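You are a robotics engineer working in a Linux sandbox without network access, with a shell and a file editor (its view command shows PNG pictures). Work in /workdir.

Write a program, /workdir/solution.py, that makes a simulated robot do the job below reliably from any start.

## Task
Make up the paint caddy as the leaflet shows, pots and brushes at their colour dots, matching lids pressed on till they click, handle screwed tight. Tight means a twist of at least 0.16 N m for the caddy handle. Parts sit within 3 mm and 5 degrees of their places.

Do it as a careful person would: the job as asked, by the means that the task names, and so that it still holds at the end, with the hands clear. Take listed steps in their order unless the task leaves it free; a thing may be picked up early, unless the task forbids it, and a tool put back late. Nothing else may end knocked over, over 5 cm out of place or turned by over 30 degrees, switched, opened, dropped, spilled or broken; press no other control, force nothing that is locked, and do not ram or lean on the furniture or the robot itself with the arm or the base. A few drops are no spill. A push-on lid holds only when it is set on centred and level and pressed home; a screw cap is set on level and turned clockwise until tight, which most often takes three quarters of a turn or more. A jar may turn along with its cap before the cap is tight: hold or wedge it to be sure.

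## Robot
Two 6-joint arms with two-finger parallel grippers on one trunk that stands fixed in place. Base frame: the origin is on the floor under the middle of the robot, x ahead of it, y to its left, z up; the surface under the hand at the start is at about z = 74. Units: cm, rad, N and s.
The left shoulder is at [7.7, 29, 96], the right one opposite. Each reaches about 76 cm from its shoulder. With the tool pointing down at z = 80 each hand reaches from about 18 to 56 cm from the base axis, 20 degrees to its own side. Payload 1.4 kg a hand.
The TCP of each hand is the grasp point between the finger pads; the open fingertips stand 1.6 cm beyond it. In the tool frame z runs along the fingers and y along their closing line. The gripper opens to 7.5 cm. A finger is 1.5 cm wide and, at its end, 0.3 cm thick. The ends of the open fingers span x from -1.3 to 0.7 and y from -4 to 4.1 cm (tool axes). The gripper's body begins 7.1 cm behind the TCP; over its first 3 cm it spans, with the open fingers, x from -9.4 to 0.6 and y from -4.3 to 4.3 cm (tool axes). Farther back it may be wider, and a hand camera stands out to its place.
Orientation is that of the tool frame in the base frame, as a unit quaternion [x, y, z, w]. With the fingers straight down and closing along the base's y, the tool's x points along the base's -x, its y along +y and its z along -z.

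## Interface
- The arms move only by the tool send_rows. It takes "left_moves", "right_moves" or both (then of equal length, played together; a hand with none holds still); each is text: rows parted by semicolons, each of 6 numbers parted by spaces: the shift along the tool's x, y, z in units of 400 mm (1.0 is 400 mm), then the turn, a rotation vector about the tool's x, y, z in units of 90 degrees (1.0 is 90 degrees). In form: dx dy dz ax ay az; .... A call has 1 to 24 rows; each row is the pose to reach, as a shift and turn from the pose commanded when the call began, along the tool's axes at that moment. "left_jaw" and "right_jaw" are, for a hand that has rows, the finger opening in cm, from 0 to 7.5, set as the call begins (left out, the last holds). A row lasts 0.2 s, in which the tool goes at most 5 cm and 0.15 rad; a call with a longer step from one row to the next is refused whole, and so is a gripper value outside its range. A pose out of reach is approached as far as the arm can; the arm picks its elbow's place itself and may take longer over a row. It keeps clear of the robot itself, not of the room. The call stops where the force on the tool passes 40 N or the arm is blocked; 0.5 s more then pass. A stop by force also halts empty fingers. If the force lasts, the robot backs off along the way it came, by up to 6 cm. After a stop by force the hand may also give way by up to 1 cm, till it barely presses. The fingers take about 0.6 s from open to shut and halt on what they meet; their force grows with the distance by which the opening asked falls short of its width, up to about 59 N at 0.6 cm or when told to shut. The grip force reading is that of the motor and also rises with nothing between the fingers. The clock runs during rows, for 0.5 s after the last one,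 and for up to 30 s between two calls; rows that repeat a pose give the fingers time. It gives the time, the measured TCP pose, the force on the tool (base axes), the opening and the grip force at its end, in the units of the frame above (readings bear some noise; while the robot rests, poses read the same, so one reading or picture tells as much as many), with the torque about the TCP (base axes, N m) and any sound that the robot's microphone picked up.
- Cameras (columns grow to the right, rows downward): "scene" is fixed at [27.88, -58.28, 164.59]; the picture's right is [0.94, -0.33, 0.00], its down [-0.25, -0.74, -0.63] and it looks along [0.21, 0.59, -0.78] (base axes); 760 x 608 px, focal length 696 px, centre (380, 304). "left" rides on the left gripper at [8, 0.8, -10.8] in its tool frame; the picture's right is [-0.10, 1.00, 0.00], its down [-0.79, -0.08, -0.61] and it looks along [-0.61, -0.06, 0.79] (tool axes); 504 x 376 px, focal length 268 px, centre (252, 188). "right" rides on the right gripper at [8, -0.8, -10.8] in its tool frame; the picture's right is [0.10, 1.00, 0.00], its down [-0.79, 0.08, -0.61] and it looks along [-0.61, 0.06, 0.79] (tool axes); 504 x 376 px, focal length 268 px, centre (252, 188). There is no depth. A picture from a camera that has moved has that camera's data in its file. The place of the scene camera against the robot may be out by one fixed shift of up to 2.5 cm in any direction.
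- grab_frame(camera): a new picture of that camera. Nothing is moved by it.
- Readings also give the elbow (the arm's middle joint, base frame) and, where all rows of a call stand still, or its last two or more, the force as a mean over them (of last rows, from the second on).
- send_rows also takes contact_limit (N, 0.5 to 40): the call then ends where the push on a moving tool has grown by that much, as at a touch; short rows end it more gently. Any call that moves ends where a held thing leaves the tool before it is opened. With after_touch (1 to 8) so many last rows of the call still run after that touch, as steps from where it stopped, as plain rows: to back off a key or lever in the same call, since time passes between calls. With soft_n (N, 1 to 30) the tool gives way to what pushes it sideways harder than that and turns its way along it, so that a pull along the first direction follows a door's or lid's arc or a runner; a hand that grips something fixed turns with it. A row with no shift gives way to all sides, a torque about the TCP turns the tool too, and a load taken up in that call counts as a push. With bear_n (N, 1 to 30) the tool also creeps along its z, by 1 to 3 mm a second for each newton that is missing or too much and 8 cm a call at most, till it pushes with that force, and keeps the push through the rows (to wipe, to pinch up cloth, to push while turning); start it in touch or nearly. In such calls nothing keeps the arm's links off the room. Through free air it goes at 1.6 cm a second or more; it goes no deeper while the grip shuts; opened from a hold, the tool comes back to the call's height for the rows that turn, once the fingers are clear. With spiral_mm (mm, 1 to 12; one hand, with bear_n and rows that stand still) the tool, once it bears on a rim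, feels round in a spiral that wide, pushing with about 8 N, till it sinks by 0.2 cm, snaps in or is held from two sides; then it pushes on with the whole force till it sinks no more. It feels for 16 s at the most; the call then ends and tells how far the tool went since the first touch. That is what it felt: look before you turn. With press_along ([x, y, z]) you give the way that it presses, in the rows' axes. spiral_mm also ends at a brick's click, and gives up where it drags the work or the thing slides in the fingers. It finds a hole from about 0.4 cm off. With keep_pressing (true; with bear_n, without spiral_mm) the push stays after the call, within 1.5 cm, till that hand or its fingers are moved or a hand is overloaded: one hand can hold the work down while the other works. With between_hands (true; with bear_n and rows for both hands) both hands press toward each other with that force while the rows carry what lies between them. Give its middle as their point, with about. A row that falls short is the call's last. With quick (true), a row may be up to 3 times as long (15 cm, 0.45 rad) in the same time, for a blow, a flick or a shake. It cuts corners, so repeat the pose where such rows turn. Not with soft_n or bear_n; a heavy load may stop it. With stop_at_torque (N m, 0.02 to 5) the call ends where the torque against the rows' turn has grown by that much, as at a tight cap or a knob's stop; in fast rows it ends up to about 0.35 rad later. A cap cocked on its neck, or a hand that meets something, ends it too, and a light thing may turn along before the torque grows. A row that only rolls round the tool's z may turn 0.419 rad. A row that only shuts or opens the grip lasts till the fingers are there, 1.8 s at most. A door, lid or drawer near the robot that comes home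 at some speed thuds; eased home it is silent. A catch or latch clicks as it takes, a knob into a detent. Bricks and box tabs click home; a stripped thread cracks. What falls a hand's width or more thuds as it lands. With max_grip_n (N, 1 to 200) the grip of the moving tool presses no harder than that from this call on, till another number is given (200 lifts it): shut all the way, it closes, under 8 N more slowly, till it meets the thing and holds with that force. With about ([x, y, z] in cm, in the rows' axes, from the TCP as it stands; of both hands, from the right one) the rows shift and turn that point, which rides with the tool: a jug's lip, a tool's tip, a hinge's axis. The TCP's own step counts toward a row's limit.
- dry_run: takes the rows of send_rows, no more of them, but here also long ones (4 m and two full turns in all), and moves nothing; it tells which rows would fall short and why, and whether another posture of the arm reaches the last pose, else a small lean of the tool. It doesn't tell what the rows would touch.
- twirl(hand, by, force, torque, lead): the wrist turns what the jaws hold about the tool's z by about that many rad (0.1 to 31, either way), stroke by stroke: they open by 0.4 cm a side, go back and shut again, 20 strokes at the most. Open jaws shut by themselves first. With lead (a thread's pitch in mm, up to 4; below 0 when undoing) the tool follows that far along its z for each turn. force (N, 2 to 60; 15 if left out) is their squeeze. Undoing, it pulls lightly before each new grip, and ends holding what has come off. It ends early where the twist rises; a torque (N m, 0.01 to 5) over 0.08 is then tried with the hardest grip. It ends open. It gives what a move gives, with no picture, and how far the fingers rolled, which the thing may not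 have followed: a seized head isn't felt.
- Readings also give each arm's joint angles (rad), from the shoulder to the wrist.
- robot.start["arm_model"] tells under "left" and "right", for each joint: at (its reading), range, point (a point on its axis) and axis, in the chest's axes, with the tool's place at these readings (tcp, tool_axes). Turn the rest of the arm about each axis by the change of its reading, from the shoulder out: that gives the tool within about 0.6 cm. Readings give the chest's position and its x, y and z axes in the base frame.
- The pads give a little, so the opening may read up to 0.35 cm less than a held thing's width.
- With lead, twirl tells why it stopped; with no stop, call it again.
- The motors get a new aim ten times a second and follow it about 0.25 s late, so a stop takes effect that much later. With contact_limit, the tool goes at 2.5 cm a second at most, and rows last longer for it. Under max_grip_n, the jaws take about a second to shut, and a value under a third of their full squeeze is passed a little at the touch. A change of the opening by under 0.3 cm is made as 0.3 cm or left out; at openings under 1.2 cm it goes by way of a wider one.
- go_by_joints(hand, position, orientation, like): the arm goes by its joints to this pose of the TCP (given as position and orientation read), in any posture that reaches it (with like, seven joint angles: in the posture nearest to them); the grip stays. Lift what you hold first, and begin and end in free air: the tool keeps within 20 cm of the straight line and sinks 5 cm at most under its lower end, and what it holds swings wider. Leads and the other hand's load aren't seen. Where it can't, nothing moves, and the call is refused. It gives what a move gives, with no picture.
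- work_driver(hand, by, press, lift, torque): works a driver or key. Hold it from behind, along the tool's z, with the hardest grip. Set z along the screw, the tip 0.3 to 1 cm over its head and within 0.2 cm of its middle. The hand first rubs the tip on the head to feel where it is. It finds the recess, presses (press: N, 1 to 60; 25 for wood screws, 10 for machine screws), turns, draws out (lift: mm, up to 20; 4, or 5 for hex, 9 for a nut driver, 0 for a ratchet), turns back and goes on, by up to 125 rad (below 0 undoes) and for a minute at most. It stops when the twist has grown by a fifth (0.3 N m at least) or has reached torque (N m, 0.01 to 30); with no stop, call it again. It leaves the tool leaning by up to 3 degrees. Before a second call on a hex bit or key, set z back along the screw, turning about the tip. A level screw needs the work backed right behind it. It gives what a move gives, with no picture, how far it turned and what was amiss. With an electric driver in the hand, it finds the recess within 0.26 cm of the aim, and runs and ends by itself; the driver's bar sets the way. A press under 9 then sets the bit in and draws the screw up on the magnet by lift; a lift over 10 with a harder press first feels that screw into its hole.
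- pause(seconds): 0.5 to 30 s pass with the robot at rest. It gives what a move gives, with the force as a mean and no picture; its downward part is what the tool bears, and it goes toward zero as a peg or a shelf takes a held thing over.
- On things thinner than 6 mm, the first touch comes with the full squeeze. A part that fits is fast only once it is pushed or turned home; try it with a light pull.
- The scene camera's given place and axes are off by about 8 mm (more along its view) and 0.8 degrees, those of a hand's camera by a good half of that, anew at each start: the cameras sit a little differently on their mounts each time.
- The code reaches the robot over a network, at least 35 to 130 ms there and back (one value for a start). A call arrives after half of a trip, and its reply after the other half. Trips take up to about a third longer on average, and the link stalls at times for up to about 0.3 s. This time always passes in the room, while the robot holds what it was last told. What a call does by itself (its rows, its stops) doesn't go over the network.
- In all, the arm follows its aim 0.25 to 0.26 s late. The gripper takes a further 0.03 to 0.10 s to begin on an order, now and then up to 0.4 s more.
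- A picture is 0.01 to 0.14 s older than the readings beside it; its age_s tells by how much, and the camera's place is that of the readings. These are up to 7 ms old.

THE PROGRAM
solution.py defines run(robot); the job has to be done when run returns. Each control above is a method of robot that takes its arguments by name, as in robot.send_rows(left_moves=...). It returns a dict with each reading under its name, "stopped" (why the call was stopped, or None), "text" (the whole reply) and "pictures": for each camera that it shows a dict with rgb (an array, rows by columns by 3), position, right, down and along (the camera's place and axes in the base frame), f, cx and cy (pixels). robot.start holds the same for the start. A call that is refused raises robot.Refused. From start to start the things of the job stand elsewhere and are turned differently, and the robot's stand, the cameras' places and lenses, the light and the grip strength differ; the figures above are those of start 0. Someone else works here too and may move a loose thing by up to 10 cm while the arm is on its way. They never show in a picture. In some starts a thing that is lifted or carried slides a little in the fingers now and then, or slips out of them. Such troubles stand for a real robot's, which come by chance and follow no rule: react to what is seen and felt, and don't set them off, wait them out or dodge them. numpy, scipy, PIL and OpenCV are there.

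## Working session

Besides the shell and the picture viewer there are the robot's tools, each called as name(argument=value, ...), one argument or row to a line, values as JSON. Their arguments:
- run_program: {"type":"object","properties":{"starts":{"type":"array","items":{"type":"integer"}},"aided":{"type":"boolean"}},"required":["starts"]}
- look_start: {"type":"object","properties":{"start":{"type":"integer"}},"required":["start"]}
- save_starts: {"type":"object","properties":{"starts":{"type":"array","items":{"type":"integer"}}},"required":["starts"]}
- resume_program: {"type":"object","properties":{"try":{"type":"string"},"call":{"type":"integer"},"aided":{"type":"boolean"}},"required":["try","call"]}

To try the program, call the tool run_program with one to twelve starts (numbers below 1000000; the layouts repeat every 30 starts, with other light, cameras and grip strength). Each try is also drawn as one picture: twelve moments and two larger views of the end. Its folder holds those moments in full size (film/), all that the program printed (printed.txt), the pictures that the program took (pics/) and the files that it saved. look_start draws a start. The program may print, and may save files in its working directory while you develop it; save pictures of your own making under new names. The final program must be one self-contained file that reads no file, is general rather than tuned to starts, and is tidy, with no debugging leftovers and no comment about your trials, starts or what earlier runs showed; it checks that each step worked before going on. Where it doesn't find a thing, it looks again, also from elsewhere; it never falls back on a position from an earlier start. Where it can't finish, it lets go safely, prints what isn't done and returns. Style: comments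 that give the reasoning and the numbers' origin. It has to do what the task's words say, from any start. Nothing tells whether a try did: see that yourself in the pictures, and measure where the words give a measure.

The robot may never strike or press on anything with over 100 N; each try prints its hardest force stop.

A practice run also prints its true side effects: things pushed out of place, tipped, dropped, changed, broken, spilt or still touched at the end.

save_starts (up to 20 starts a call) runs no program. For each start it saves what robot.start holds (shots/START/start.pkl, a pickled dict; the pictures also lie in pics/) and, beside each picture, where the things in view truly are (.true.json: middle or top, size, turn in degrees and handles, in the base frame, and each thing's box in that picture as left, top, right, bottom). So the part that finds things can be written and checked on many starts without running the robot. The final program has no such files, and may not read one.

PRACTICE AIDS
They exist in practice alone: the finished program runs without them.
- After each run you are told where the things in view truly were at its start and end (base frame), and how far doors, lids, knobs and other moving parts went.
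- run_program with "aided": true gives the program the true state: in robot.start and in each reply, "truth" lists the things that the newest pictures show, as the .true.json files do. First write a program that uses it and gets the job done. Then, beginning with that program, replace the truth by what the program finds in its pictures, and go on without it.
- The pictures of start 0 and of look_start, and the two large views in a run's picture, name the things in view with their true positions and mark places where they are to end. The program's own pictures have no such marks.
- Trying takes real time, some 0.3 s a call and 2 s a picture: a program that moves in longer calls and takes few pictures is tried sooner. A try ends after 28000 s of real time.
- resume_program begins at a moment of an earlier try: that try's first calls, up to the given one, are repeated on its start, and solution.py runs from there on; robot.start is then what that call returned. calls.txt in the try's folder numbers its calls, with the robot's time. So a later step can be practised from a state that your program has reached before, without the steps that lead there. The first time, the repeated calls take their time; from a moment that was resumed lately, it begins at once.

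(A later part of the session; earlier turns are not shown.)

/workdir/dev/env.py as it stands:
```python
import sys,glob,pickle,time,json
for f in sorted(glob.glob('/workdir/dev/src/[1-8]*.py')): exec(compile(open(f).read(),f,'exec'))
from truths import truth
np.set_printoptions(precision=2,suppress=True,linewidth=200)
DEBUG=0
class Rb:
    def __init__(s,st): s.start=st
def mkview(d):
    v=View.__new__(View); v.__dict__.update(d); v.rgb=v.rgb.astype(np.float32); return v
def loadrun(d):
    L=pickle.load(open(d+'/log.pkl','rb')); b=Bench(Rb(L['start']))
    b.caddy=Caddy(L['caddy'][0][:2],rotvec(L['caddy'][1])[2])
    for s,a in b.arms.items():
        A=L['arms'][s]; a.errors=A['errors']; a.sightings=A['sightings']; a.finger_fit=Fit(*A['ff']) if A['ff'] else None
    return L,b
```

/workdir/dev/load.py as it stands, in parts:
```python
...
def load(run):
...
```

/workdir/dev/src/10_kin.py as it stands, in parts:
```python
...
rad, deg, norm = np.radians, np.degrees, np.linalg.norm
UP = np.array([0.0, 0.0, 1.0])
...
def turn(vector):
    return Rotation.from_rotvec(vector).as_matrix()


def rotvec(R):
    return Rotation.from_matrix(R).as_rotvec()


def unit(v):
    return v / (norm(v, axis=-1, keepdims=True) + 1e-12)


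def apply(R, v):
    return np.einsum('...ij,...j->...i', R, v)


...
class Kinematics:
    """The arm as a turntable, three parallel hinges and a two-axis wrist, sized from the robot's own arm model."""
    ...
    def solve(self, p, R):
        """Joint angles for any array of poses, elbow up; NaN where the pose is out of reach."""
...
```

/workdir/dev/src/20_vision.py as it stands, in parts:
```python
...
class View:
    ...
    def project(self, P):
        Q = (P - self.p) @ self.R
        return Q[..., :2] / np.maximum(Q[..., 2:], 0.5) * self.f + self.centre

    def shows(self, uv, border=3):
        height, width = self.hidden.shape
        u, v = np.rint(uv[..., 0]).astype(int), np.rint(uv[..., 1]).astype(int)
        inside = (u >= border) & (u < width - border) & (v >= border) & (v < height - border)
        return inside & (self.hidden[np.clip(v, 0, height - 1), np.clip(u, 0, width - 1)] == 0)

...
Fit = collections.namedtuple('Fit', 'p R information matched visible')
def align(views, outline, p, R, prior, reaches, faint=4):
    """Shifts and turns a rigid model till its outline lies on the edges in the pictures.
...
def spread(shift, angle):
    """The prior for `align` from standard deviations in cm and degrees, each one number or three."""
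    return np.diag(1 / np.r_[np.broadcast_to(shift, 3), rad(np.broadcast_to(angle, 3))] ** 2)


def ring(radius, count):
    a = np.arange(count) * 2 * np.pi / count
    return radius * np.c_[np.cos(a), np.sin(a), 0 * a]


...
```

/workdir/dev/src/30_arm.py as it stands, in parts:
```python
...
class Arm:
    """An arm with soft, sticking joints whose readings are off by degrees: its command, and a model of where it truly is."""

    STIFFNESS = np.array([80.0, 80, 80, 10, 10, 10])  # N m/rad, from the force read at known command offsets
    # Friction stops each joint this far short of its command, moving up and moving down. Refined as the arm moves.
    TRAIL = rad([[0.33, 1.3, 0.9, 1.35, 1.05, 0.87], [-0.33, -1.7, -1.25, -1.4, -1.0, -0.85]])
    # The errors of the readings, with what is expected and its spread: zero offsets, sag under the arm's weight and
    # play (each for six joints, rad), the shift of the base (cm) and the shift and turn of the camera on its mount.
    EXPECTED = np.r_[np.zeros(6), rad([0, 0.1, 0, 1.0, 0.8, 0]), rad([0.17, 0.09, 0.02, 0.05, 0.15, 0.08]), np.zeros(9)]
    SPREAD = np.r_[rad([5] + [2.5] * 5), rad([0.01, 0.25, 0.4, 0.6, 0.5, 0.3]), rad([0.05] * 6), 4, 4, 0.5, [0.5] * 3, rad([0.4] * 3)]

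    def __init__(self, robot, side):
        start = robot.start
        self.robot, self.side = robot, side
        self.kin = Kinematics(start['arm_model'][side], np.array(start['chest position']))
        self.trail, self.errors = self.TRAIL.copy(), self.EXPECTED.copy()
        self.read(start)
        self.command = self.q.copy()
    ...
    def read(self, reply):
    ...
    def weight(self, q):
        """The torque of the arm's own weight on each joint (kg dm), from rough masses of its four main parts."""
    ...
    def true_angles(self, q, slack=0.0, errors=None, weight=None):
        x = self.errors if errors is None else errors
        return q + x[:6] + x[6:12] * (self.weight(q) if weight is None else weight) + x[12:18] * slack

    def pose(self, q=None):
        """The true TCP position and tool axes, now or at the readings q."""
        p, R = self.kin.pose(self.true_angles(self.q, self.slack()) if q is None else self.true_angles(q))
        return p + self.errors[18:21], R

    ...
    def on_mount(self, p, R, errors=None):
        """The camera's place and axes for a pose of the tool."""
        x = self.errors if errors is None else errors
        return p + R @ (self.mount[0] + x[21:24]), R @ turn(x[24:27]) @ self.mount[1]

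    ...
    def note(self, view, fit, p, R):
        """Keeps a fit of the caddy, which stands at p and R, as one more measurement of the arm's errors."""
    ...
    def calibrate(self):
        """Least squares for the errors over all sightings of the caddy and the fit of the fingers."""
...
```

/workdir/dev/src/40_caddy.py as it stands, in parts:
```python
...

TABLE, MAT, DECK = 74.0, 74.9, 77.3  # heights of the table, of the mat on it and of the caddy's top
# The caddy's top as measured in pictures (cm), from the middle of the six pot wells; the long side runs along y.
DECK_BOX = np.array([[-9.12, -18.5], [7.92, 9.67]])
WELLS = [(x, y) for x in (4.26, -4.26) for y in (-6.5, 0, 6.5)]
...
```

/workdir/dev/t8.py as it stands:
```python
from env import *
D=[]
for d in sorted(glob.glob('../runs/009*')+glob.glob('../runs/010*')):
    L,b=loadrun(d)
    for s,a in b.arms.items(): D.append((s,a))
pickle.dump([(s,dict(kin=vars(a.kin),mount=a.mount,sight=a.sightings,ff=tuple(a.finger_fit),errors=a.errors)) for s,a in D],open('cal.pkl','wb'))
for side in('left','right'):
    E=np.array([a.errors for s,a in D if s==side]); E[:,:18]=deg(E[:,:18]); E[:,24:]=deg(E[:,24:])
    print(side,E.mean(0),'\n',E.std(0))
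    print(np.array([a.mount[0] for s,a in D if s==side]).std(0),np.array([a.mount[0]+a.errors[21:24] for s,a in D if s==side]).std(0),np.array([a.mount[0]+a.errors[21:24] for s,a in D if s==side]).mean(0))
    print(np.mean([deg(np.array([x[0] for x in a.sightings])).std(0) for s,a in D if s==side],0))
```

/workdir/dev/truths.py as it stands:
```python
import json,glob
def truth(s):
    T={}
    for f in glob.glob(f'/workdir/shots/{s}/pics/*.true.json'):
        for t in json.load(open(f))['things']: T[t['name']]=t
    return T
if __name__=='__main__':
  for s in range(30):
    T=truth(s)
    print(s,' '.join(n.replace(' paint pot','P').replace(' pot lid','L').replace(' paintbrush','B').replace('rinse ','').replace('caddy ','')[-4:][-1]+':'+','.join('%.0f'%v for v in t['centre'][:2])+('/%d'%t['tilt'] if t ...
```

```bash
cd /workdir/dev; cat > t9.py <<'E'
from env import *
C=pickle.load(open('cal.pkl','rb'))
A=[]
for s,d in C:
    a=Arm.__new__(Arm); a.kin=Kinematics.__new__(Kinematics); a.kin.__dict__.update(d['kin']); a.mount=d['mount']; a.side=s
    a.S=list(map(np.array,zip(*d['sight']))); a.ff=Fit(*d['ff']); a.root=np.linalg.cholesky(a.ff.information+spread(5,20)).T; a.w=a.weight(a.S[0]); A.append(a)
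# name: (size, local sigma or 0, global sigma or 0)
def run(spec,show=True):
    names=list(spec); sl={};i=0
    for n in names: sl[n]=slice(i,i+len(spec[n][0])); i+=len(spec[n][0])
    ls=np.concatenate([spec[n][0] for n in names]).astype(float); gs=np.concatenate([spec[n][1] for n in names]).astype(float)
    def res(a,x):
        G=lambda n,k=6:x[sl[n]] if n in sl else np.zeros(k)
        q,slack,sp,sR,tp,W=a.S
        qq=q+rad(G('off')+G('flex')*a.w+G('play')*slack+G('gain')*(q-rad([0,20,100,40,0,0]))+G('sgn')*np.tanh(a.w*20)+G('s2')*np.sin(2*q)+G('c2')*np.cos(2*q))
        k=copy.copy(a.kin); k.links=np.array(k.links)+G('links',4); k.tool=k.tool+G('tool',3)
        p,R=k.pose(qq); m=G('mount'); T=turn(rad(np.r_[G('tilt',2),0])); p=(p-k.base)@T.T+k.base+G('base',3); R=T@R
        mp=a.mount[0]+m[:3]; mR=turn(rad(m[3:]))@a.mount[1]
        cp=p+R@mp; cR=R@mR; sc=1+G('scale',1)/100; sp2=sp*sc*[1,1,1+G('f',1)[0]/100]
        e=np.c_[cp+apply(cR,sp2)-tp,rotvec(cR@sR)]
        f0=a.mount[1].T@(a.ff.p-a.mount[0]); f1=a.mount[1].T@a.ff.R
        return np.r_[apply(W,e).ravel(),a.root@np.r_[mp+mR@f0,rotvec(mR@f1)]],e
    g=np.zeros(i); X=np.zeros((len(A),i)); I=np.eye(i)
    for it in range(4):
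        H=np.eye(i); B=-g.copy(); keep=[]; ev=0
        for a,x in zip(A,X):
            v=g*gs+x*ls; r=res(a,v)[0]; J=np.array([(res(a,v+e*1e-4)[0]-r)/1e-4 for e in I]).T
            w=(1+(r/2.5)**2)**-.25; r=r*w; J=J*w[:,None]; Jl=J*ls; Jg=J*gs
            Hl=Jl.T@Jl+I; Hi=np.linalg.inv(Hl); bl=-Jl.T@r-x; K=Jl.T@Jg
            H+=Jg.T@Jg-K.T@Hi@K; B+=-Jg.T@r-K.T@Hi@bl; keep.append((Hi,bl,K)); ev+=r@r+x@x+np.linalg.slogdet(Hl)[1]
        dg=np.linalg.solve(H,B); g+=dg
        for x,(Hi,bl,K) in zip(X,keep): x+=Hi@(bl-K@dg)
    R=[res(a,g*gs+x*ls) for a,x in zip(A,X)]; r=np.concatenate([x[0][:-6] for x in R]); e=np.vstack([x[1] for x in R])
    print('evidence %.0f rms %.2f'%(ev,r.std()),np.median(np.abs(e[:,:3]),0),deg(np.median(np.abs(e[:,3:]),0)),'finger %.2f'%np.std([x[0][-6:] for x in R]))
    if show:
        sd=np.sqrt(np.diag(np.linalg.inv(H)))*gs
        for n in names: print('   ',n,(g*gs)[sl[n]],'+-',sd[sl[n]],'local',(X*ls).std(0)[sl[n]])
    return g*gs+X*ls,sl
Z=[0]*6
base=dict(off=([4,1,1.5,2.5,2.5,2.5],Z),flex=([0,.02,.05,.1,.1,0],[0,1,1,2,2,1]),play=([.03]*6,[.3]*6),base=([4,4,.05],[0,0,3]),mount=([.45,.3,.45,.3,.3,.3],[.3]*6),scale=([0],[3]))
if __name__=='__main__':
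  run(base)
  for k,v in dict(gain=([1]*6,[2]*6),links=([.1]*4,[.5]*4),tilt=([.3,.3],[1,1]),f=([.5],[1]),sgn=([.1]*6,[.5]*6),tool=([.2]*3,[.5]*3),scale=([.5],[3]),flex=([0,.1,.3,.5,.5,0],[0,1,1,2,2,1])).items():
    print(k,end=' '); X,sl=run({**base,k:v},False); print('     ',X.mean(0)[sl[k]],X.std(0)[sl[k]])
E
time python t9.py
```

```text
evidence 5221 rms 1.33 [0.08 0.05 0.06] [0.15 0.13 0.12] finger 0.48
    off [0. 0. 0. 0. 0. 0.] +- [0. 0. 0. 0. 0. 0.] local [2.01 0.41 0.58 1.98 1.56 2.52]
    flex [ 0.    0.09  0.33  0.7  -0.28  0.  ] +- [0.   0.01 0.05 0.06 0.12 1.  ] local [0.   0.01 0.02 0.06 0.03 0.  ]
    play [-0.11 -0.09 -0.06  0.04 -0.09  0.01] +- [0.01 0.01 0.01 0.01 0.01 0.01] local [0.02 0.02 0.02 0.02 0.02 0.02]
    base [ 0.    0.   -1.11] +- [0.   0.   0.04] local [2.23 1.62 0.02]
    mount [ 0.11 -0.02  0.13  0.06 -0.01  0.07] +- [0.08 0.06 0.08 0.06 0.06 0.06] local [0.4  0.25 0.44 0.29 0.27 0.21]
    scale [-1.34] +- [0.05] local [0.]
gain evidence 5313 rms 1.13 [0.06 0.05 0.06] [0.13 0.13 0.09] finger 0.47
      [ 0.27  0.78  0.51  0.95 -0.47  0.33] [0.14 0.35 0.29 0.33 0.46 0.32]
links evidence 5131 rms 1.27 [0.07 0.05 0.06] [0.14 0.13 0.12] finger 0.44
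      [-0.02 -0.12  0.05 -0.52] [0.02 0.08 0.04 0.07]
tilt evidence 4450 rms 0.99 [0.07 0.05 0.04] [0.07 0.11 0.1 ] finger 0.45
      [ 0.   -0.87] [0.19 0.26]
f evidence 5175 rms 1.30 [0.08 0.05 0.07] [0.16 0.13 0.12] finger 0.44
      [-0.52] [0.23]
sgn evidence 5115 rms 1.26 [0.07 0.05 0.07] [0.14 0.13 0.12] finger 0.48
      [ 0.   -0.81 -2.25  0.01 -0.27  0.  ] [0.   0.   0.   0.06 0.09 0.  ]
tool evidence 5162 rms 1.24 [0.07 0.05 0.06] [0.14 0.12 0.11] finger 0.43
      [ 0.03 -0.02 -0.38] [0.07 0.09 0.13]
scale evidence 5247 rms 1.31 [0.08 0.05 0.06] [0.16 0.13 0.12] finger 0.49
      [-1.35] [0.24]
flex evidence 5270 rms 1.27 [0.07 0.05 0.06] [0.14 0.13 0.12] finger 0.48
      [ 0.    0.09  0.32  0.66 -0.28  0.  ] [0.   0.03 0.14 0.34 0.47 0.  ]
real	0m9.084s
user	0m8.867s
sys	0m0.063s
```

```bash
cd /workdir/dev; cat > sv.py <<'E'
from env import *
ims=[]
for r in sys.argv[2:]:
    L,b=loadrun(glob.glob('../runs/'+r)[0]); V=L['views']
    ims+=[V[i][1]['rgb'] for i in eval(sys.argv[1])]
while len(ims)%4: ims.append(0*ims[0])
cv2.imwrite('../v/m.png',np.vstack([np.hstack(ims[i:i+4]) for i in range(0,len(ims),4)])[...,::-1])
E
python sv.py '[6,7,8,9,17,18,19,20]' 010_start3 010_start27
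```

```text
(no output)
```

View /workdir/v/m.png

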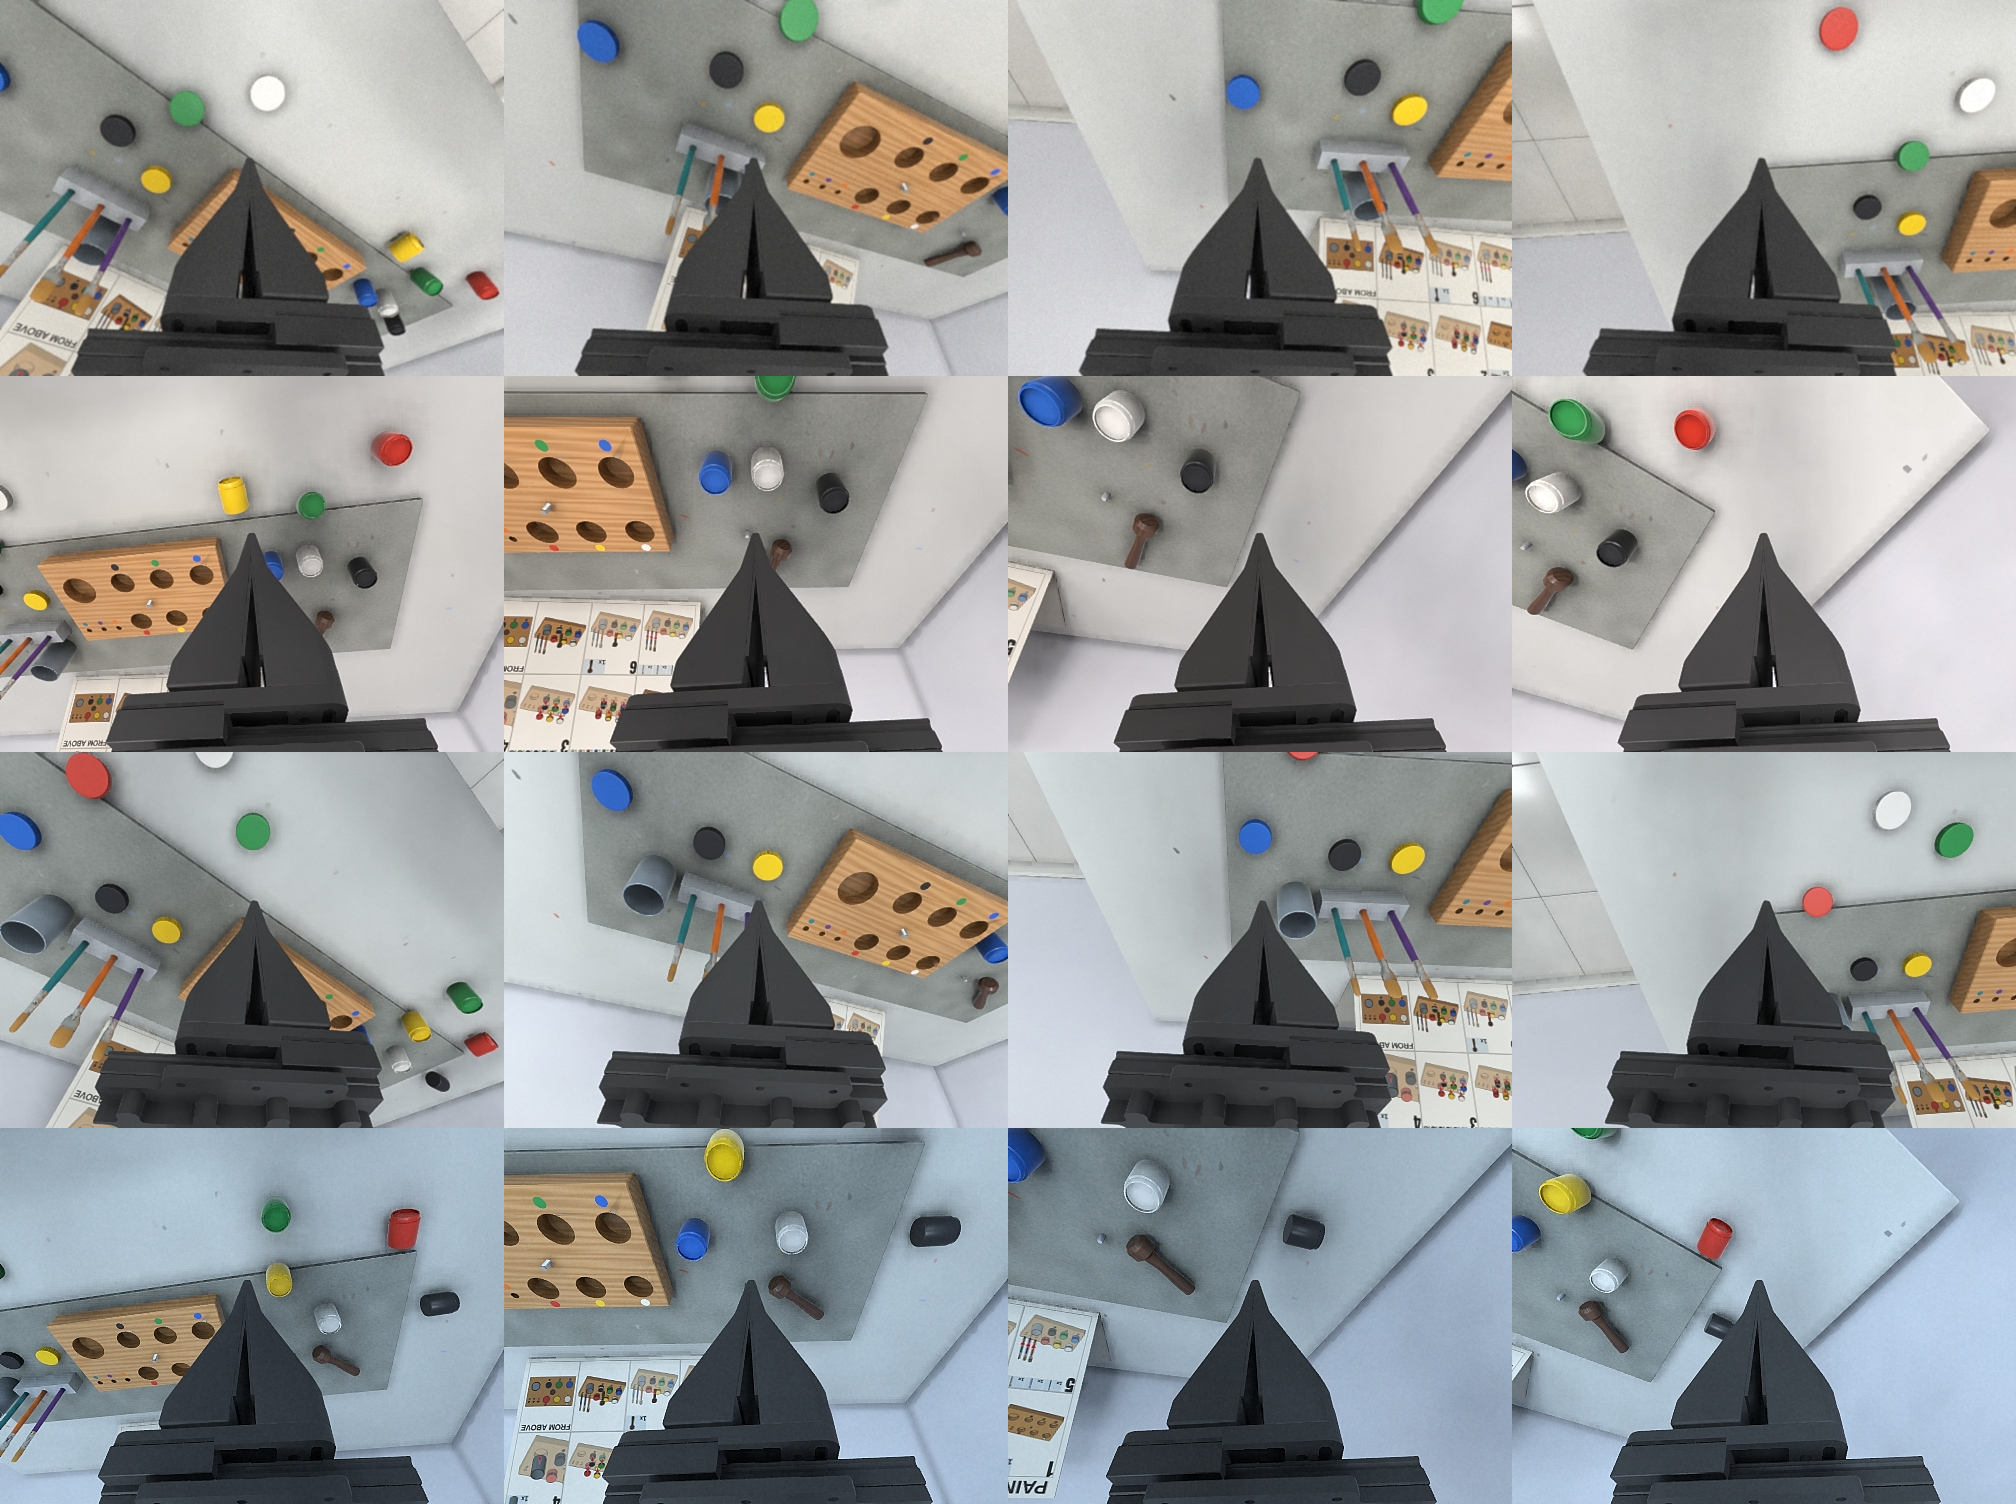

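```bash
cd /workdir/dev; cat > zoom.py <<'E'
from env import *
def world(b,T):
    c=np.array([55,30.22+T['orange paintbrush']['centre'][1],77.3])
    return lambda p: b.caddy.p+b.caddy.R@(np.array(p)-c)
if __name__=='__main__':
  C={}
  for d in sorted(glob.glob('../runs/009*')+glob.glob('../runs/010*')):
    st=int(d.split('start')[1]); T=truth(st); L,b=loadrun(d); W=world(b,T)
    for f in glob.glob(d+'/pics/*.true.json'):
        for t in json.load(open(f))['things']: T[t['name']]=t
    for s,vd in L['views']:
        v=mkview(vd)
        for n,t in T.items():
            P=W(t['centre']); uv=v.project(P); z=(P-v.p)@v.R[:,2]
            r=(8.5 if 'brush' in n else 6 if 'handle' in n else 4 if 'beaker' in n else 3)*v.f/z
            if z>0 and v.shows(uv+ring(r*.8,12)[:,:2],0).all():
                k=n.split()[-1]+('L' if t['tilt']>60 else '')
                M=np.array([[r/125,0,uv[0]-r],[0,r/125,uv[1]-r]])
                C.setdefault(k,[]).append((z,cv2.warpAffine(vd['rgb'],M,(250,250),flags=cv2.INTER_CUBIC|cv2.WARP_INVERSE_MAP)))
  print({k:len(v) for k,v in C.items()})
  rows=[np.hstack(([x[1] for x in sorted(v,key=lambda x:x[0])]+[np.zeros((250,250,3),np.uint8)]*7)[:7]) for k,v in C.items()]
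  cv2.imwrite('../v/m.png',np.vstack(rows)[...,::-1])
E
python zoom.py; ls ../runs/010_start3 ../runs/010_start3/pics | head -20
```

```text
{'pot': 610, 'paintbrush': 125, 'beaker': 80, 'lid': 614, 'potL': 72, 'handleL': 13}
../runs/010_start3:
calls.txt
film
film.png
log.pkl
pics
printed.txt
solution.py

../runs/010_start3/pics:
000_left.json
000_left.png
000_right.json
000_right.png
000_scene.json
000_scene.png
001_scene.json
001_scene.png
005_right.json
005_right.png
```

View /workdir/v/m.png

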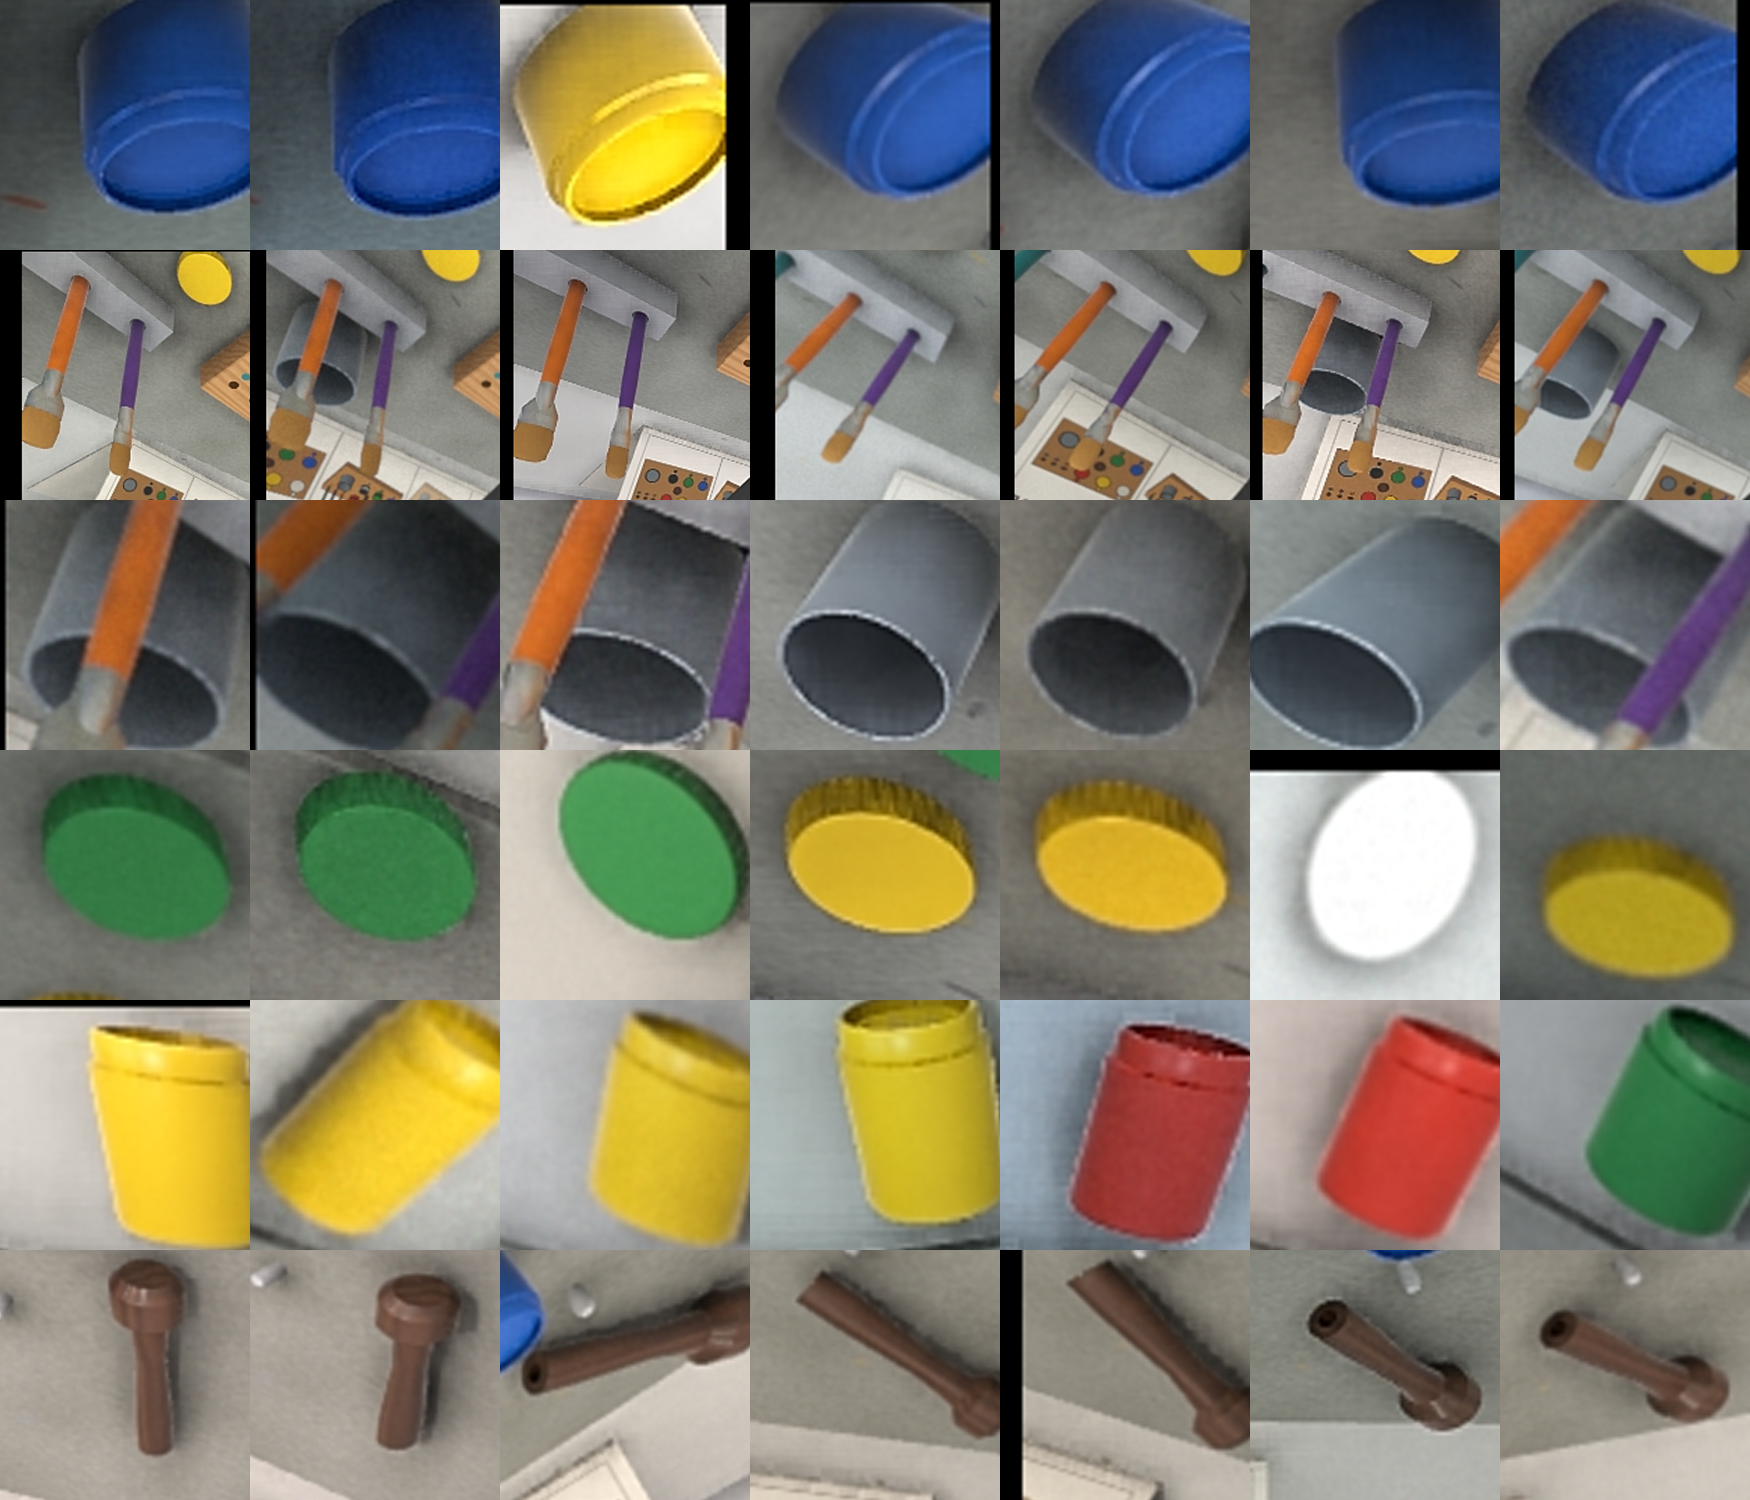

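```bash
cd /workdir/dev; cat > src/45_things.py <<'E'


# ---------------------------------------------------------------- the loose things

class Shape:
    """A body of revolution: convex parts, each a list of (radius, height over the middle) in cm."""

    def __init__(self, parts, rim=None, plain=None):
        self.parts, self.rim = parts, rim  # `rim` is a circle on top that shows as an edge inside the outline
        self.plain = len(parts) if plain is None else plain  # how many parts are round enough to be fitted
        self.clouds = [np.vstack([ring(r, 48) + h * UP for r, h in part]) for part in parts]
        self.radius, self.half = np.vstack(parts).max(0)

    def outline(self, view, p, R):
        polygons, found = [], []
        for cloud in self.clouds:
            P = p + cloud @ R.T
            uv = view.project(P)
            order = cv2.convexHull(uv.astype(np.float32), returnPoints=False)[:, 0]
            side = np.roll(uv[order], -1, 0) - uv[order]
            polygons.append((P[order], uv[order], unit(np.c_[side[:, 1], -side[:, 0]]), np.cumsum(norm(side, axis=1))))
        for i, (P, _, normals, length) in enumerate(polygons[:self.plain]):
            count = int(np.clip(length[-1] / 2.5, 20, 100))
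            at = (np.arange(count) + 0.5) * length[-1] / count
            k = np.minimum(np.searchsorted(length, at), len(P) - 1)
            back = ((length[k] - at) / (np.diff(length, prepend=0)[k] + 1e-9))[:, None]
            points = P[k] * back + P[(k + 1) % len(P)] * (1 - back)
            uv, keep = view.project(points), np.ones(count, bool)
            for _, corners, outward, _ in polygons[:i] + polygons[i + 1:]:
                keep &= (uv @ outward.T - np.sum(corners * outward, 1)).max(1) > 0.3
            found.append((points[keep], normals[k][keep]))
        if self.rim:
            outward = ring(1, 40) @ R.T
            P = p + self.rim[0] * outward + self.rim[1] * R[:, 2]
            toward = unit(view.p - P)
            keep = (np.sum(toward * outward, 1) > 0.25) & (toward @ R[:, 2] > 0.1)
            found.append((P[keep], view.normals(P, np.cross(R[:, 2], outward))[keep]))
        return np.vstack([f[0] for f in found]), np.vstack([f[1] for f in found]), None


SHAPES = {
    'pot': Shape([[(1.8, -2.1), (1.8, 1.3)], [(1.66, 1.3), (1.66, 2.1)]]),
    'lid': Shape([[(2.0, -0.55), (2.0, 0.55)]], rim=(2.0, 0.55)),
    'beaker': Shape([[(2.5, -3.3), (2.5, 3.3)]], rim=(2.38, 3.3)),
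    'handle': Shape([[(0.9, -5.35), (0.9, -3.5), (0.7, 1.0)], [(0.7, 1.0), (0.95, 3.0)], [(0.95, 3.0), (1.55, 3.4), (1.55, 4.7), (1.1, 5.35)]]),
    'brush': Shape([[(0.35, -8.4), (0.45, -1.0), (0.4, 3.0)], [(0.4, 3.0), (0.8, 5.5), (0.8, 8.4)]], plain=1),
}


def upright(axis):
    """Axes whose z lies along `axis`, by the shortest turn from upright."""
    side = np.cross(UP, axis)
    return turn(unit(side) * np.arctan2(norm(side), axis[2]))


class Thing:
    """A loose thing; p (its middle) and R (z along its axis, to its top) are None until it has been seen."""

    def __init__(self, kind, colour):
        self.kind, self.colour, self.shape = kind, colour, SHAPES[kind]
        self.name = '%s %s' % (colour, kind)
        self.size = np.hypot(self.shape.radius, self.shape.half)
        self.p = self.R = self.held = None
        self.placed = False

    def distance(self, P):
        along = (P - self.p) @ self.R[:, 2]
        across = np.sqrt(np.maximum(np.sum((P - self.p) ** 2, -1) - along ** 2, 0))
        least = np.inf
        for part in self.shape.parts[-2:] if self.kind == 'pot' else self.shape.parts:
            (_, low), (radius, high) = np.min(part, 0), np.max(part, 0)
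            a, b = across - radius, np.abs(along - (low + high) / 2) - (high - low) / 2
            least = np.minimum(least, np.hypot(np.maximum(a, 0), np.maximum(b, 0)) + np.minimum(np.maximum(a, b), 0))
        return least

    def hulls(self):
        return [self.p + cloud[::3] @ self.R.T for cloud in self.shape.clouds]

    def balls(self, p, R):
        """Points on its surface as balls without radius, for a middle at p and axes R."""
        heights = np.linspace(-self.shape.half, self.shape.half, int(self.shape.half) + 2)
        radii = np.interp(heights, *np.vstack(self.shape.parts).T[::-1])
        P = np.vstack([ring(r, 8 if r > 1 else 4) + h * UP for r, h in zip(radii, heights)])
        return np.c_[p + P @ R.T, np.zeros(len(P))]
E
python - <<'E'
import re
s=open('/workdir/dev/src/40_caddy.py').read()
a=s.index('DECK_BOX = '); b=s.index('WOOD = ')
s=s[:a]+'''DECK_BOX = np.array([[-8.98, -18.22], [7.8, 9.52]])
WELLS = [(x, y) for x in (4.2, -4.2) for y in (-6.4, 0, 6.4)]
WELL_DOTS = [(x, y) for x in (7.03, -7.24) for y in (-6.4, 0, 6.4)]
HOLES = [(5.3, y) for y in (-11.0, -13.8, -16.6)]
HOLE_DOTS = [(3.72, y) for _, y in HOLES]
BEAKER_WELL, STUD = (-3.5, -14.0), (-0.1, -3.35)
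CIRCLES = ([(c, 1.86, 28, True) for c in WELLS] + [(BEAKER_WELL, 2.55, 36, True)] + [(c, 0.48, 10, True) for c in HOLES]
           + [(c, 0.61, 14, False) for c in WELL_DOTS] + [(c, 0.42, 10, False) for c in HOLE_DOTS])
'''+s[b:]
open('/workdir/dev/src/40_caddy.py','w').write(s)
s=open('/workdir/dev/src/30_arm.py').read()
s=s.replace("rad([0, 0.1, 0, 1.0, 0.8, 0]), rad([0.17, 0.09, 0.02, 0.05, 0.15, 0.08])","rad([0, 0.09, 0.3, 0.7, 0.3, 0]), -rad([0.12, 0.09, 0.05, 0.02, 0.1, 0.03])")
s=s.replace("rad([0.01, 0.25, 0.4, 0.6, 0.5, 0.3]), rad([0.05] * 6), 4, 4, 0.5,","rad([0.01, 0.04, 0.15, 0.4, 0.5, 0.1]), rad([0.05] * 6), 4, 4, 1.0,")
open('/workdir/dev/src/30_arm.py','w').write(s)
E
cat > t10.py <<'E'
from env import *
# refit caddy in all views with the present geometry, recalibrate, fit things from the truth
OUT=[]
org=np.array([54.3,30.0,77.3])
def poses(t):
    if t['tilt']>60:
        y=rad(t['yaw']); return [upright(np.array([np.cos(y+k*np.pi/2),np.sin(y+k*np.pi/2),0])) for k in range(4)]
    return [np.eye(3)]
for d in sorted(glob.glob('../runs/009*')+glob.glob('../runs/010*')):
    st=int(d.split('start')[1]); T=truth(st); L,b=loadrun(d); off=T['orange paintbrush']['centre'][1]
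    V=[(s,mkview(vd)) for s,vd in L['views']]
    for s,a in b.arms.items():
        a.sightings=[]
        for s2,v in V:
            if s2!=s: continue
            f=align([v],b.caddy.outline,b.caddy.p,b.caddy.R,spread(1.5,3),(9,7,5,4,3,2,2),7); v.caddy=None
            if f.matched>max(60,.7*f.visible): v.caddy=f; c=a.calibrate; a.calibrate=lambda:0; a.note(v,f,b.caddy.p,b.caddy.R); a.calibrate=c
        a.calibrate(); a.calibrate()
        for s2,v in V:
            if s2!=s: continue
            p,R=a.kin.pose(a.true_angles(*v.state)); v.tool=(p+a.errors[18:21],R); v.p,v.R=a.on_mount(*v.tool)
    fits={}
    for n,t in T.items():
        kind=n.split()[-1].replace('paint',''); 
        if kind not in('pot','lid') or t['tilt']>0: continue
        p=b.caddy.p+b.caddy.R@(np.array(t['centre'])-org-[0,off,0]); vs=[v for s,v in V if s==('left' if kind=='pot' else 'right') and v.shows(v.project(p+ring(3,8))).all() and norm(v.p-p)<50]
        if len(vs)<2: continue
        f=align(vs,SHAPES[kind].outline,p,np.eye(3),spread(1.5,.5),(12,10,7,5,3,2,2))
        if f.matched>.6*f.visible: fits[n]=f; OUT.append((st,kind,np.array(t['centre'])-[0,off,0],b.caddy.R.T@(f.p-p)))
    pickle.dump(dict(V=[(s,{**vars(v),'rgb':v.rgb.astype(np.uint8),'caddy':v.caddy and tuple(v.caddy)}) for s,v in V],fits={n:tuple(f) for n,f in fits.items()},arms={s:dict(errors=a.errors,sightings=a.sightings) for s,a in b.arms.items()}),open(d+'/re.pkl','wb'))
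for kind in('pot','lid'):
    X=np.array([o[2] for o in OUT if o[1]==kind]); E=np.array([o[3] for o in OUT if o[1]==kind]); print(kind,len(X),np.median(E,0),E.std(0))
    A=np.c_[np.ones(len(X)),(X[:,:2]-org[:2])/100]; c=np.linalg.lstsq(A,E,rcond=None)[0]; print(c,(E-A@c).std(0))
E
time python t10.py
```

```text
pot 24 [-0.42  0.62 -1.38] [0.12 0.1  0.22]
[[-0.31  0.45 -1.31]
 [ 0.22 -0.44  0.25]
 [-0.33  0.66 -0.14]] [0.12 0.08 0.22]
lid 40 [-0.21  0.65 -1.45] [0.18 0.17 0.32]
[[-0.37  0.96 -0.92]
 [ 0.94 -0.56  1.96]
 [-0.69  1.04  1.31]] [0.14 0.12 0.28]
real	0m7.582s
user	0m7.527s
sys	0m0.205s
```

```bash
cd /workdir/dev; sed -i 's/TABLE, MAT, DECK = 74.0, 74.9, 77.3/TABLE, MAT, DECK = 74.0, 74.9, 78.6/' src/40_caddy.py
sed -i 's/org=np.array(\[54.3,30.0,77.3\])/org=np.array([54.7,29.4,DECK])/; s/^    for s,a in b.arms.items():\r\?$/&/' t10.py
python - <<'E'
s=open('t10.py').read()
s=s.replace("    for s,a in b.arms.items():\n        a.sightings=[]","    for s,v in V: v.p=v.p+UP*(DECK-77.3)\n    for s,a in b.arms.items():\n        a.sightings=[]; a.errors[20]+=DECK-77.3")
open('t10.py','w').write(s)
s=open('t8.py').read()
s=s.replace("    for s,a in b.arms.items(): D","    X=pickle.load(open(d+'/re.pkl','rb'))['arms']\n    for s,a in b.arms.items(): a.errors=X[s]['errors']; a.sightings=X[s]['sightings']; D")
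open('t8.py','w').write(s)
E
python t10.py; python t8.py; python t9.py
```

```text
pot 24 [ 0.    0.02 -0.15] [0.13 0.12 0.29]
[[ 0.16 -0.14 -0.21]
 [ 0.1  -0.54 -0.64]
 [-0.68  0.5   0.04]] [0.12 0.11 0.28]
lid 36 [ 0.21  0.06 -0.16] [0.18 0.17 0.32]
[[ 0.05  0.32  0.43]
 [ 0.93 -0.68  2.21]
 [-0.7   0.98  1.48]] [0.14 0.12 0.28]
left [-0.44 -1.12 -1.31  2.5  -0.15 -0.44 -0.    0.08  0.34  0.54  0.08  0.   -0.11 -0.09 -0.06  0.02 -0.08  0.01  2.33 -0.37  0.02  0.15 -0.03  0.14  0.02 -0.06 -0.04] 
 [1.98 0.27 0.36 2.23 0.83 2.13 0.   0.01 0.04 0.24 0.5  0.   0.02 0.03 0.03 0.03 0.05 0.03 1.88 1.69 0.16 0.41 0.26 0.47 0.28 0.27 0.2 ]
[0.05 0.05 0.06] [0.42 0.27 0.45] [  8.13   0.77 -10.7 ]
[18.53 19.74 27.2  19.8  10.83 18.66]
right [-0.76 -0.67 -1.93  1.14  0.24 -0.78  0.    0.1   0.31  0.75 -0.01 -0.   -0.14 -0.08 -0.05  0.01 -0.09 -0.03  0.87 -0.02  0.21  0.1  -0.02  0.15  0.1  -0.03  0.17] 
 [2.01 0.48 0.51 1.87 2.02 2.84 0.   0.03 0.08 0.27 0.51 0.   0.03 0.03 0.02 0.04 0.04 0.04 2.34 1.53 0.24 0.38 0.23 0.41 0.32 0.33 0.2 ]
[0.05 0.05 0.02] [0.38 0.22 0.4 ] [  8.09  -0.78 -10.64]
[16.53 14.12 23.01 17.59  9.26 13.01]
evidence 5234 rms 1.34 [0.08 0.06 0.07] [0.16 0.14 0.12] finger 0.48
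    off [0. 0. 0. 0. 0. 0.] +- [0. 0. 0. 0. 0. 0.] local [2.02 0.41 0.57 1.98 1.56 2.52]
    flex [ 0.    0.09  0.34  0.67 -0.23  0.  ] +- [0.   0.01 0.05 0.07 0.12 1.  ] local [0.   0.01 0.02 0.06 0.03 0.  ]
    play [-0.11 -0.09 -0.05  0.04 -0.09  0.01] +- [0.01 0.01 0.01 0.01 0.01 0.01] local [0.02 0.02 0.02 0.02 0.03 0.02]
    base [0.   0.   0.19] +- [0.   0.   0.04] local [2.23 1.62 0.02]
    mount [ 0.11 -0.02  0.13  0.06 -0.02  0.07] +- [0.08 0.06 0.08 0.06 0.06 0.06] local [0.4  0.25 0.44 0.29 0.27 0.21]
    scale [0.18] +- [0.05] local [0.]
gain evidence 5321 rms 1.14 [0.06 0.05 0.07] [0.13 0.13 0.09] finger 0.47
      [ 0.27  0.74  0.54  0.97 -0.43  0.34] [0.14 0.34 0.29 0.34 0.46 0.32]
links evidence 5145 rms 1.28 [0.07 0.05 0.06] [0.15 0.13 0.12] finger 0.44
      [-0.04 -0.12  0.05 -0.52] [0.02 0.08 0.04 0.07]
tilt evidence 4462 rms 1.00 [0.06 0.06 0.04] [0.07 0.1  0.1 ] finger 0.45
      [ 0.   -0.87] [0.2  0.26]
f evidence 5187 rms 1.31 [0.08 0.05 0.07] [0.15 0.13 0.12] finger 0.44
      [-0.53] [0.23]
sgn evidence 5123 rms 1.27 [0.07 0.05 0.07] [0.15 0.14 0.12] finger 0.48
      [ 0.   -0.8  -2.32  0.01 -0.28  0.  ] [0.   0.   0.   0.05 0.09 0.  ]
tool evidence 5183 rms 1.25 [0.07 0.06 0.07] [0.15 0.12 0.12] finger 0.43
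      [ 0.03 -0.02 -0.37] [0.07 0.09 0.12]
scale evidence 5260 rms 1.33 [0.07 0.05 0.07] [0.16 0.14 0.12] finger 0.49
      [0.18] [0.24]
flex evidence 5284 rms 1.28 [0.07 0.05 0.07] [0.15 0.14 0.13] finger 0.48
      [ 0.    0.08  0.34  0.62 -0.24  0.  ] [0.   0.03 0.15 0.33 0.48 0.  ]
```

```bash
cd /workdir/dev; cat > t11.py <<'E'
from t9 import *
b={**base,'tilt':([.5,.5],[1,1]),'off':([4,1,1.5,2.5,2.5,2.5],[0,1,1,1,0,0])}
X,sl=run(b); print(X[:,sl['tilt']].reshape(-1,4))
for k,v in dict(gain=([.3]*6,[2]*6),links=([.03]*4,[.5]*4),f=([.3],[1]),sgn=([.1]*6,[.5]*6),tool=([.1]*3,[.5]*3),flex=([0,.1,.3,.5,.5,0],[0,1,1,2,2,1]),play=([.1]*6,[.3]*6),base=([4,4,.5],[0,0,3])).items():
    print(k,end=' '); X,sl=run({**b,k:v},False); print('     ',X.mean(0)[sl[k]],X.std(0)[sl[k]])
E
python t11.py
```

```text
evidence 4461 rms 0.99 [0.07 0.05 0.04] [0.07 0.1  0.1 ] finger 0.46
    off [ 0.   -0.   -1.77  1.31  0.    0.  ] +- [0.   0.2  0.42 0.43 0.   0.  ] local [2.03 0.35 0.48 2.07 1.59 2.5 ]
    flex [ 0.    0.06  0.45 -0.1  -0.16  0.  ] +- [0.   0.01 0.07 0.08 0.12 1.  ] local [0.   0.01 0.01 0.04 0.03 0.  ]
    play [-0.14 -0.13 -0.08  0.   -0.13 -0.01] +- [0.01 0.01 0.02 0.01 0.01 0.01] local [0.02 0.02 0.01 0.02 0.02 0.02]
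    base [0.   0.   0.18] +- [0.   0.   0.04] local [2.23 1.63 0.02]
    mount [ 0.08 -0.02  0.12  0.06  0.14  0.07] +- [0.08 0.06 0.08 0.06 0.06 0.06] local [0.39 0.25 0.45 0.29 0.28 0.2 ]
    scale [0.06] +- [0.05] local [0.]
    tilt [ 0.   -0.83] +- [0.1 0.1] local [0.24 0.31]
[[ 0.11 -1.05 -0.16 -0.5 ]
 [ 0.38 -0.53 -0.19 -1.11]
 [ 0.37 -0.76 -0.44 -0.93]
 [-0.06 -0.52 -0.17 -0.73]
 [ 0.22 -0.82 -0.03 -1.23]
 [ 0.02 -0.41 -0.44 -1.01]
 [ 0.03 -1.33 -0.   -0.64]
 [ 0.03 -1.13 -0.33 -0.52]
 [ 0.15 -0.9  -0.15 -0.89]
 [ 0.21 -1.3   0.17 -0.99]
 [ 0.34 -0.87  0.04 -1.24]
 [ 0.52  0.12 -0.27 -0.65]
 [-0.15 -0.93 -0.17 -0.9 ]
 [ 0.06 -0.67  0.02 -1.09]]
gain evidence 4439 rms 0.83 [0.06 0.05 0.04] [0.07 0.09 0.07] finger 0.46
      [ 0.05 -0.23  0.12  0.55 -2.18  0.25] [0.11 0.13 0.15 0.2  0.25 0.23]
links evidence 4431 rms 0.97 [0.06 0.05 0.04] [0.07 0.11 0.1 ] finger 0.47
      [ 0.1   0.03  0.12 -0.17] [0.   0.01 0.01 0.01]
f evidence 4481 rms 0.98 [0.07 0.06 0.04] [0.07 0.1  0.1 ] finger 0.46
      [-0.04] [0.12]
sgn evidence 4447 rms 0.95 [0.06 0.05 0.04] [0.07 0.1  0.09] finger 0.49
      [ 0.    0.01 -0.35  0.08 -0.21  0.  ] [0.   0.   0.   0.04 0.07 0.  ]
tool evidence 4444 rms 0.93 [0.05 0.05 0.04] [0.07 0.1  0.1 ] finger 0.46
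      [-0.06 -0.06 -0.2 ] [0.04 0.06 0.06]
flex evidence 4539 rms 0.94 [0.06 0.05 0.04] [0.07 0.1  0.09] finger 0.47
      [ 0.    0.06  0.46 -0.12 -0.19  0.  ] [0.   0.02 0.15 0.3  0.4  0.  ]
play evidence 4556 rms 0.92 [0.06 0.05 0.04] [0.07 0.1  0.1 ] finger 0.45
      [-0.14 -0.13 -0.09  0.   -0.12 -0.01] [0.04 0.06 0.05 0.07 0.05 0.06]
base evidence 4492 rms 0.97 [0.06 0.05 0.04] [0.08 0.1  0.1 ] finger 0.47
      [ 1.61 -0.24  0.18] [2.23 1.62 0.21]
```

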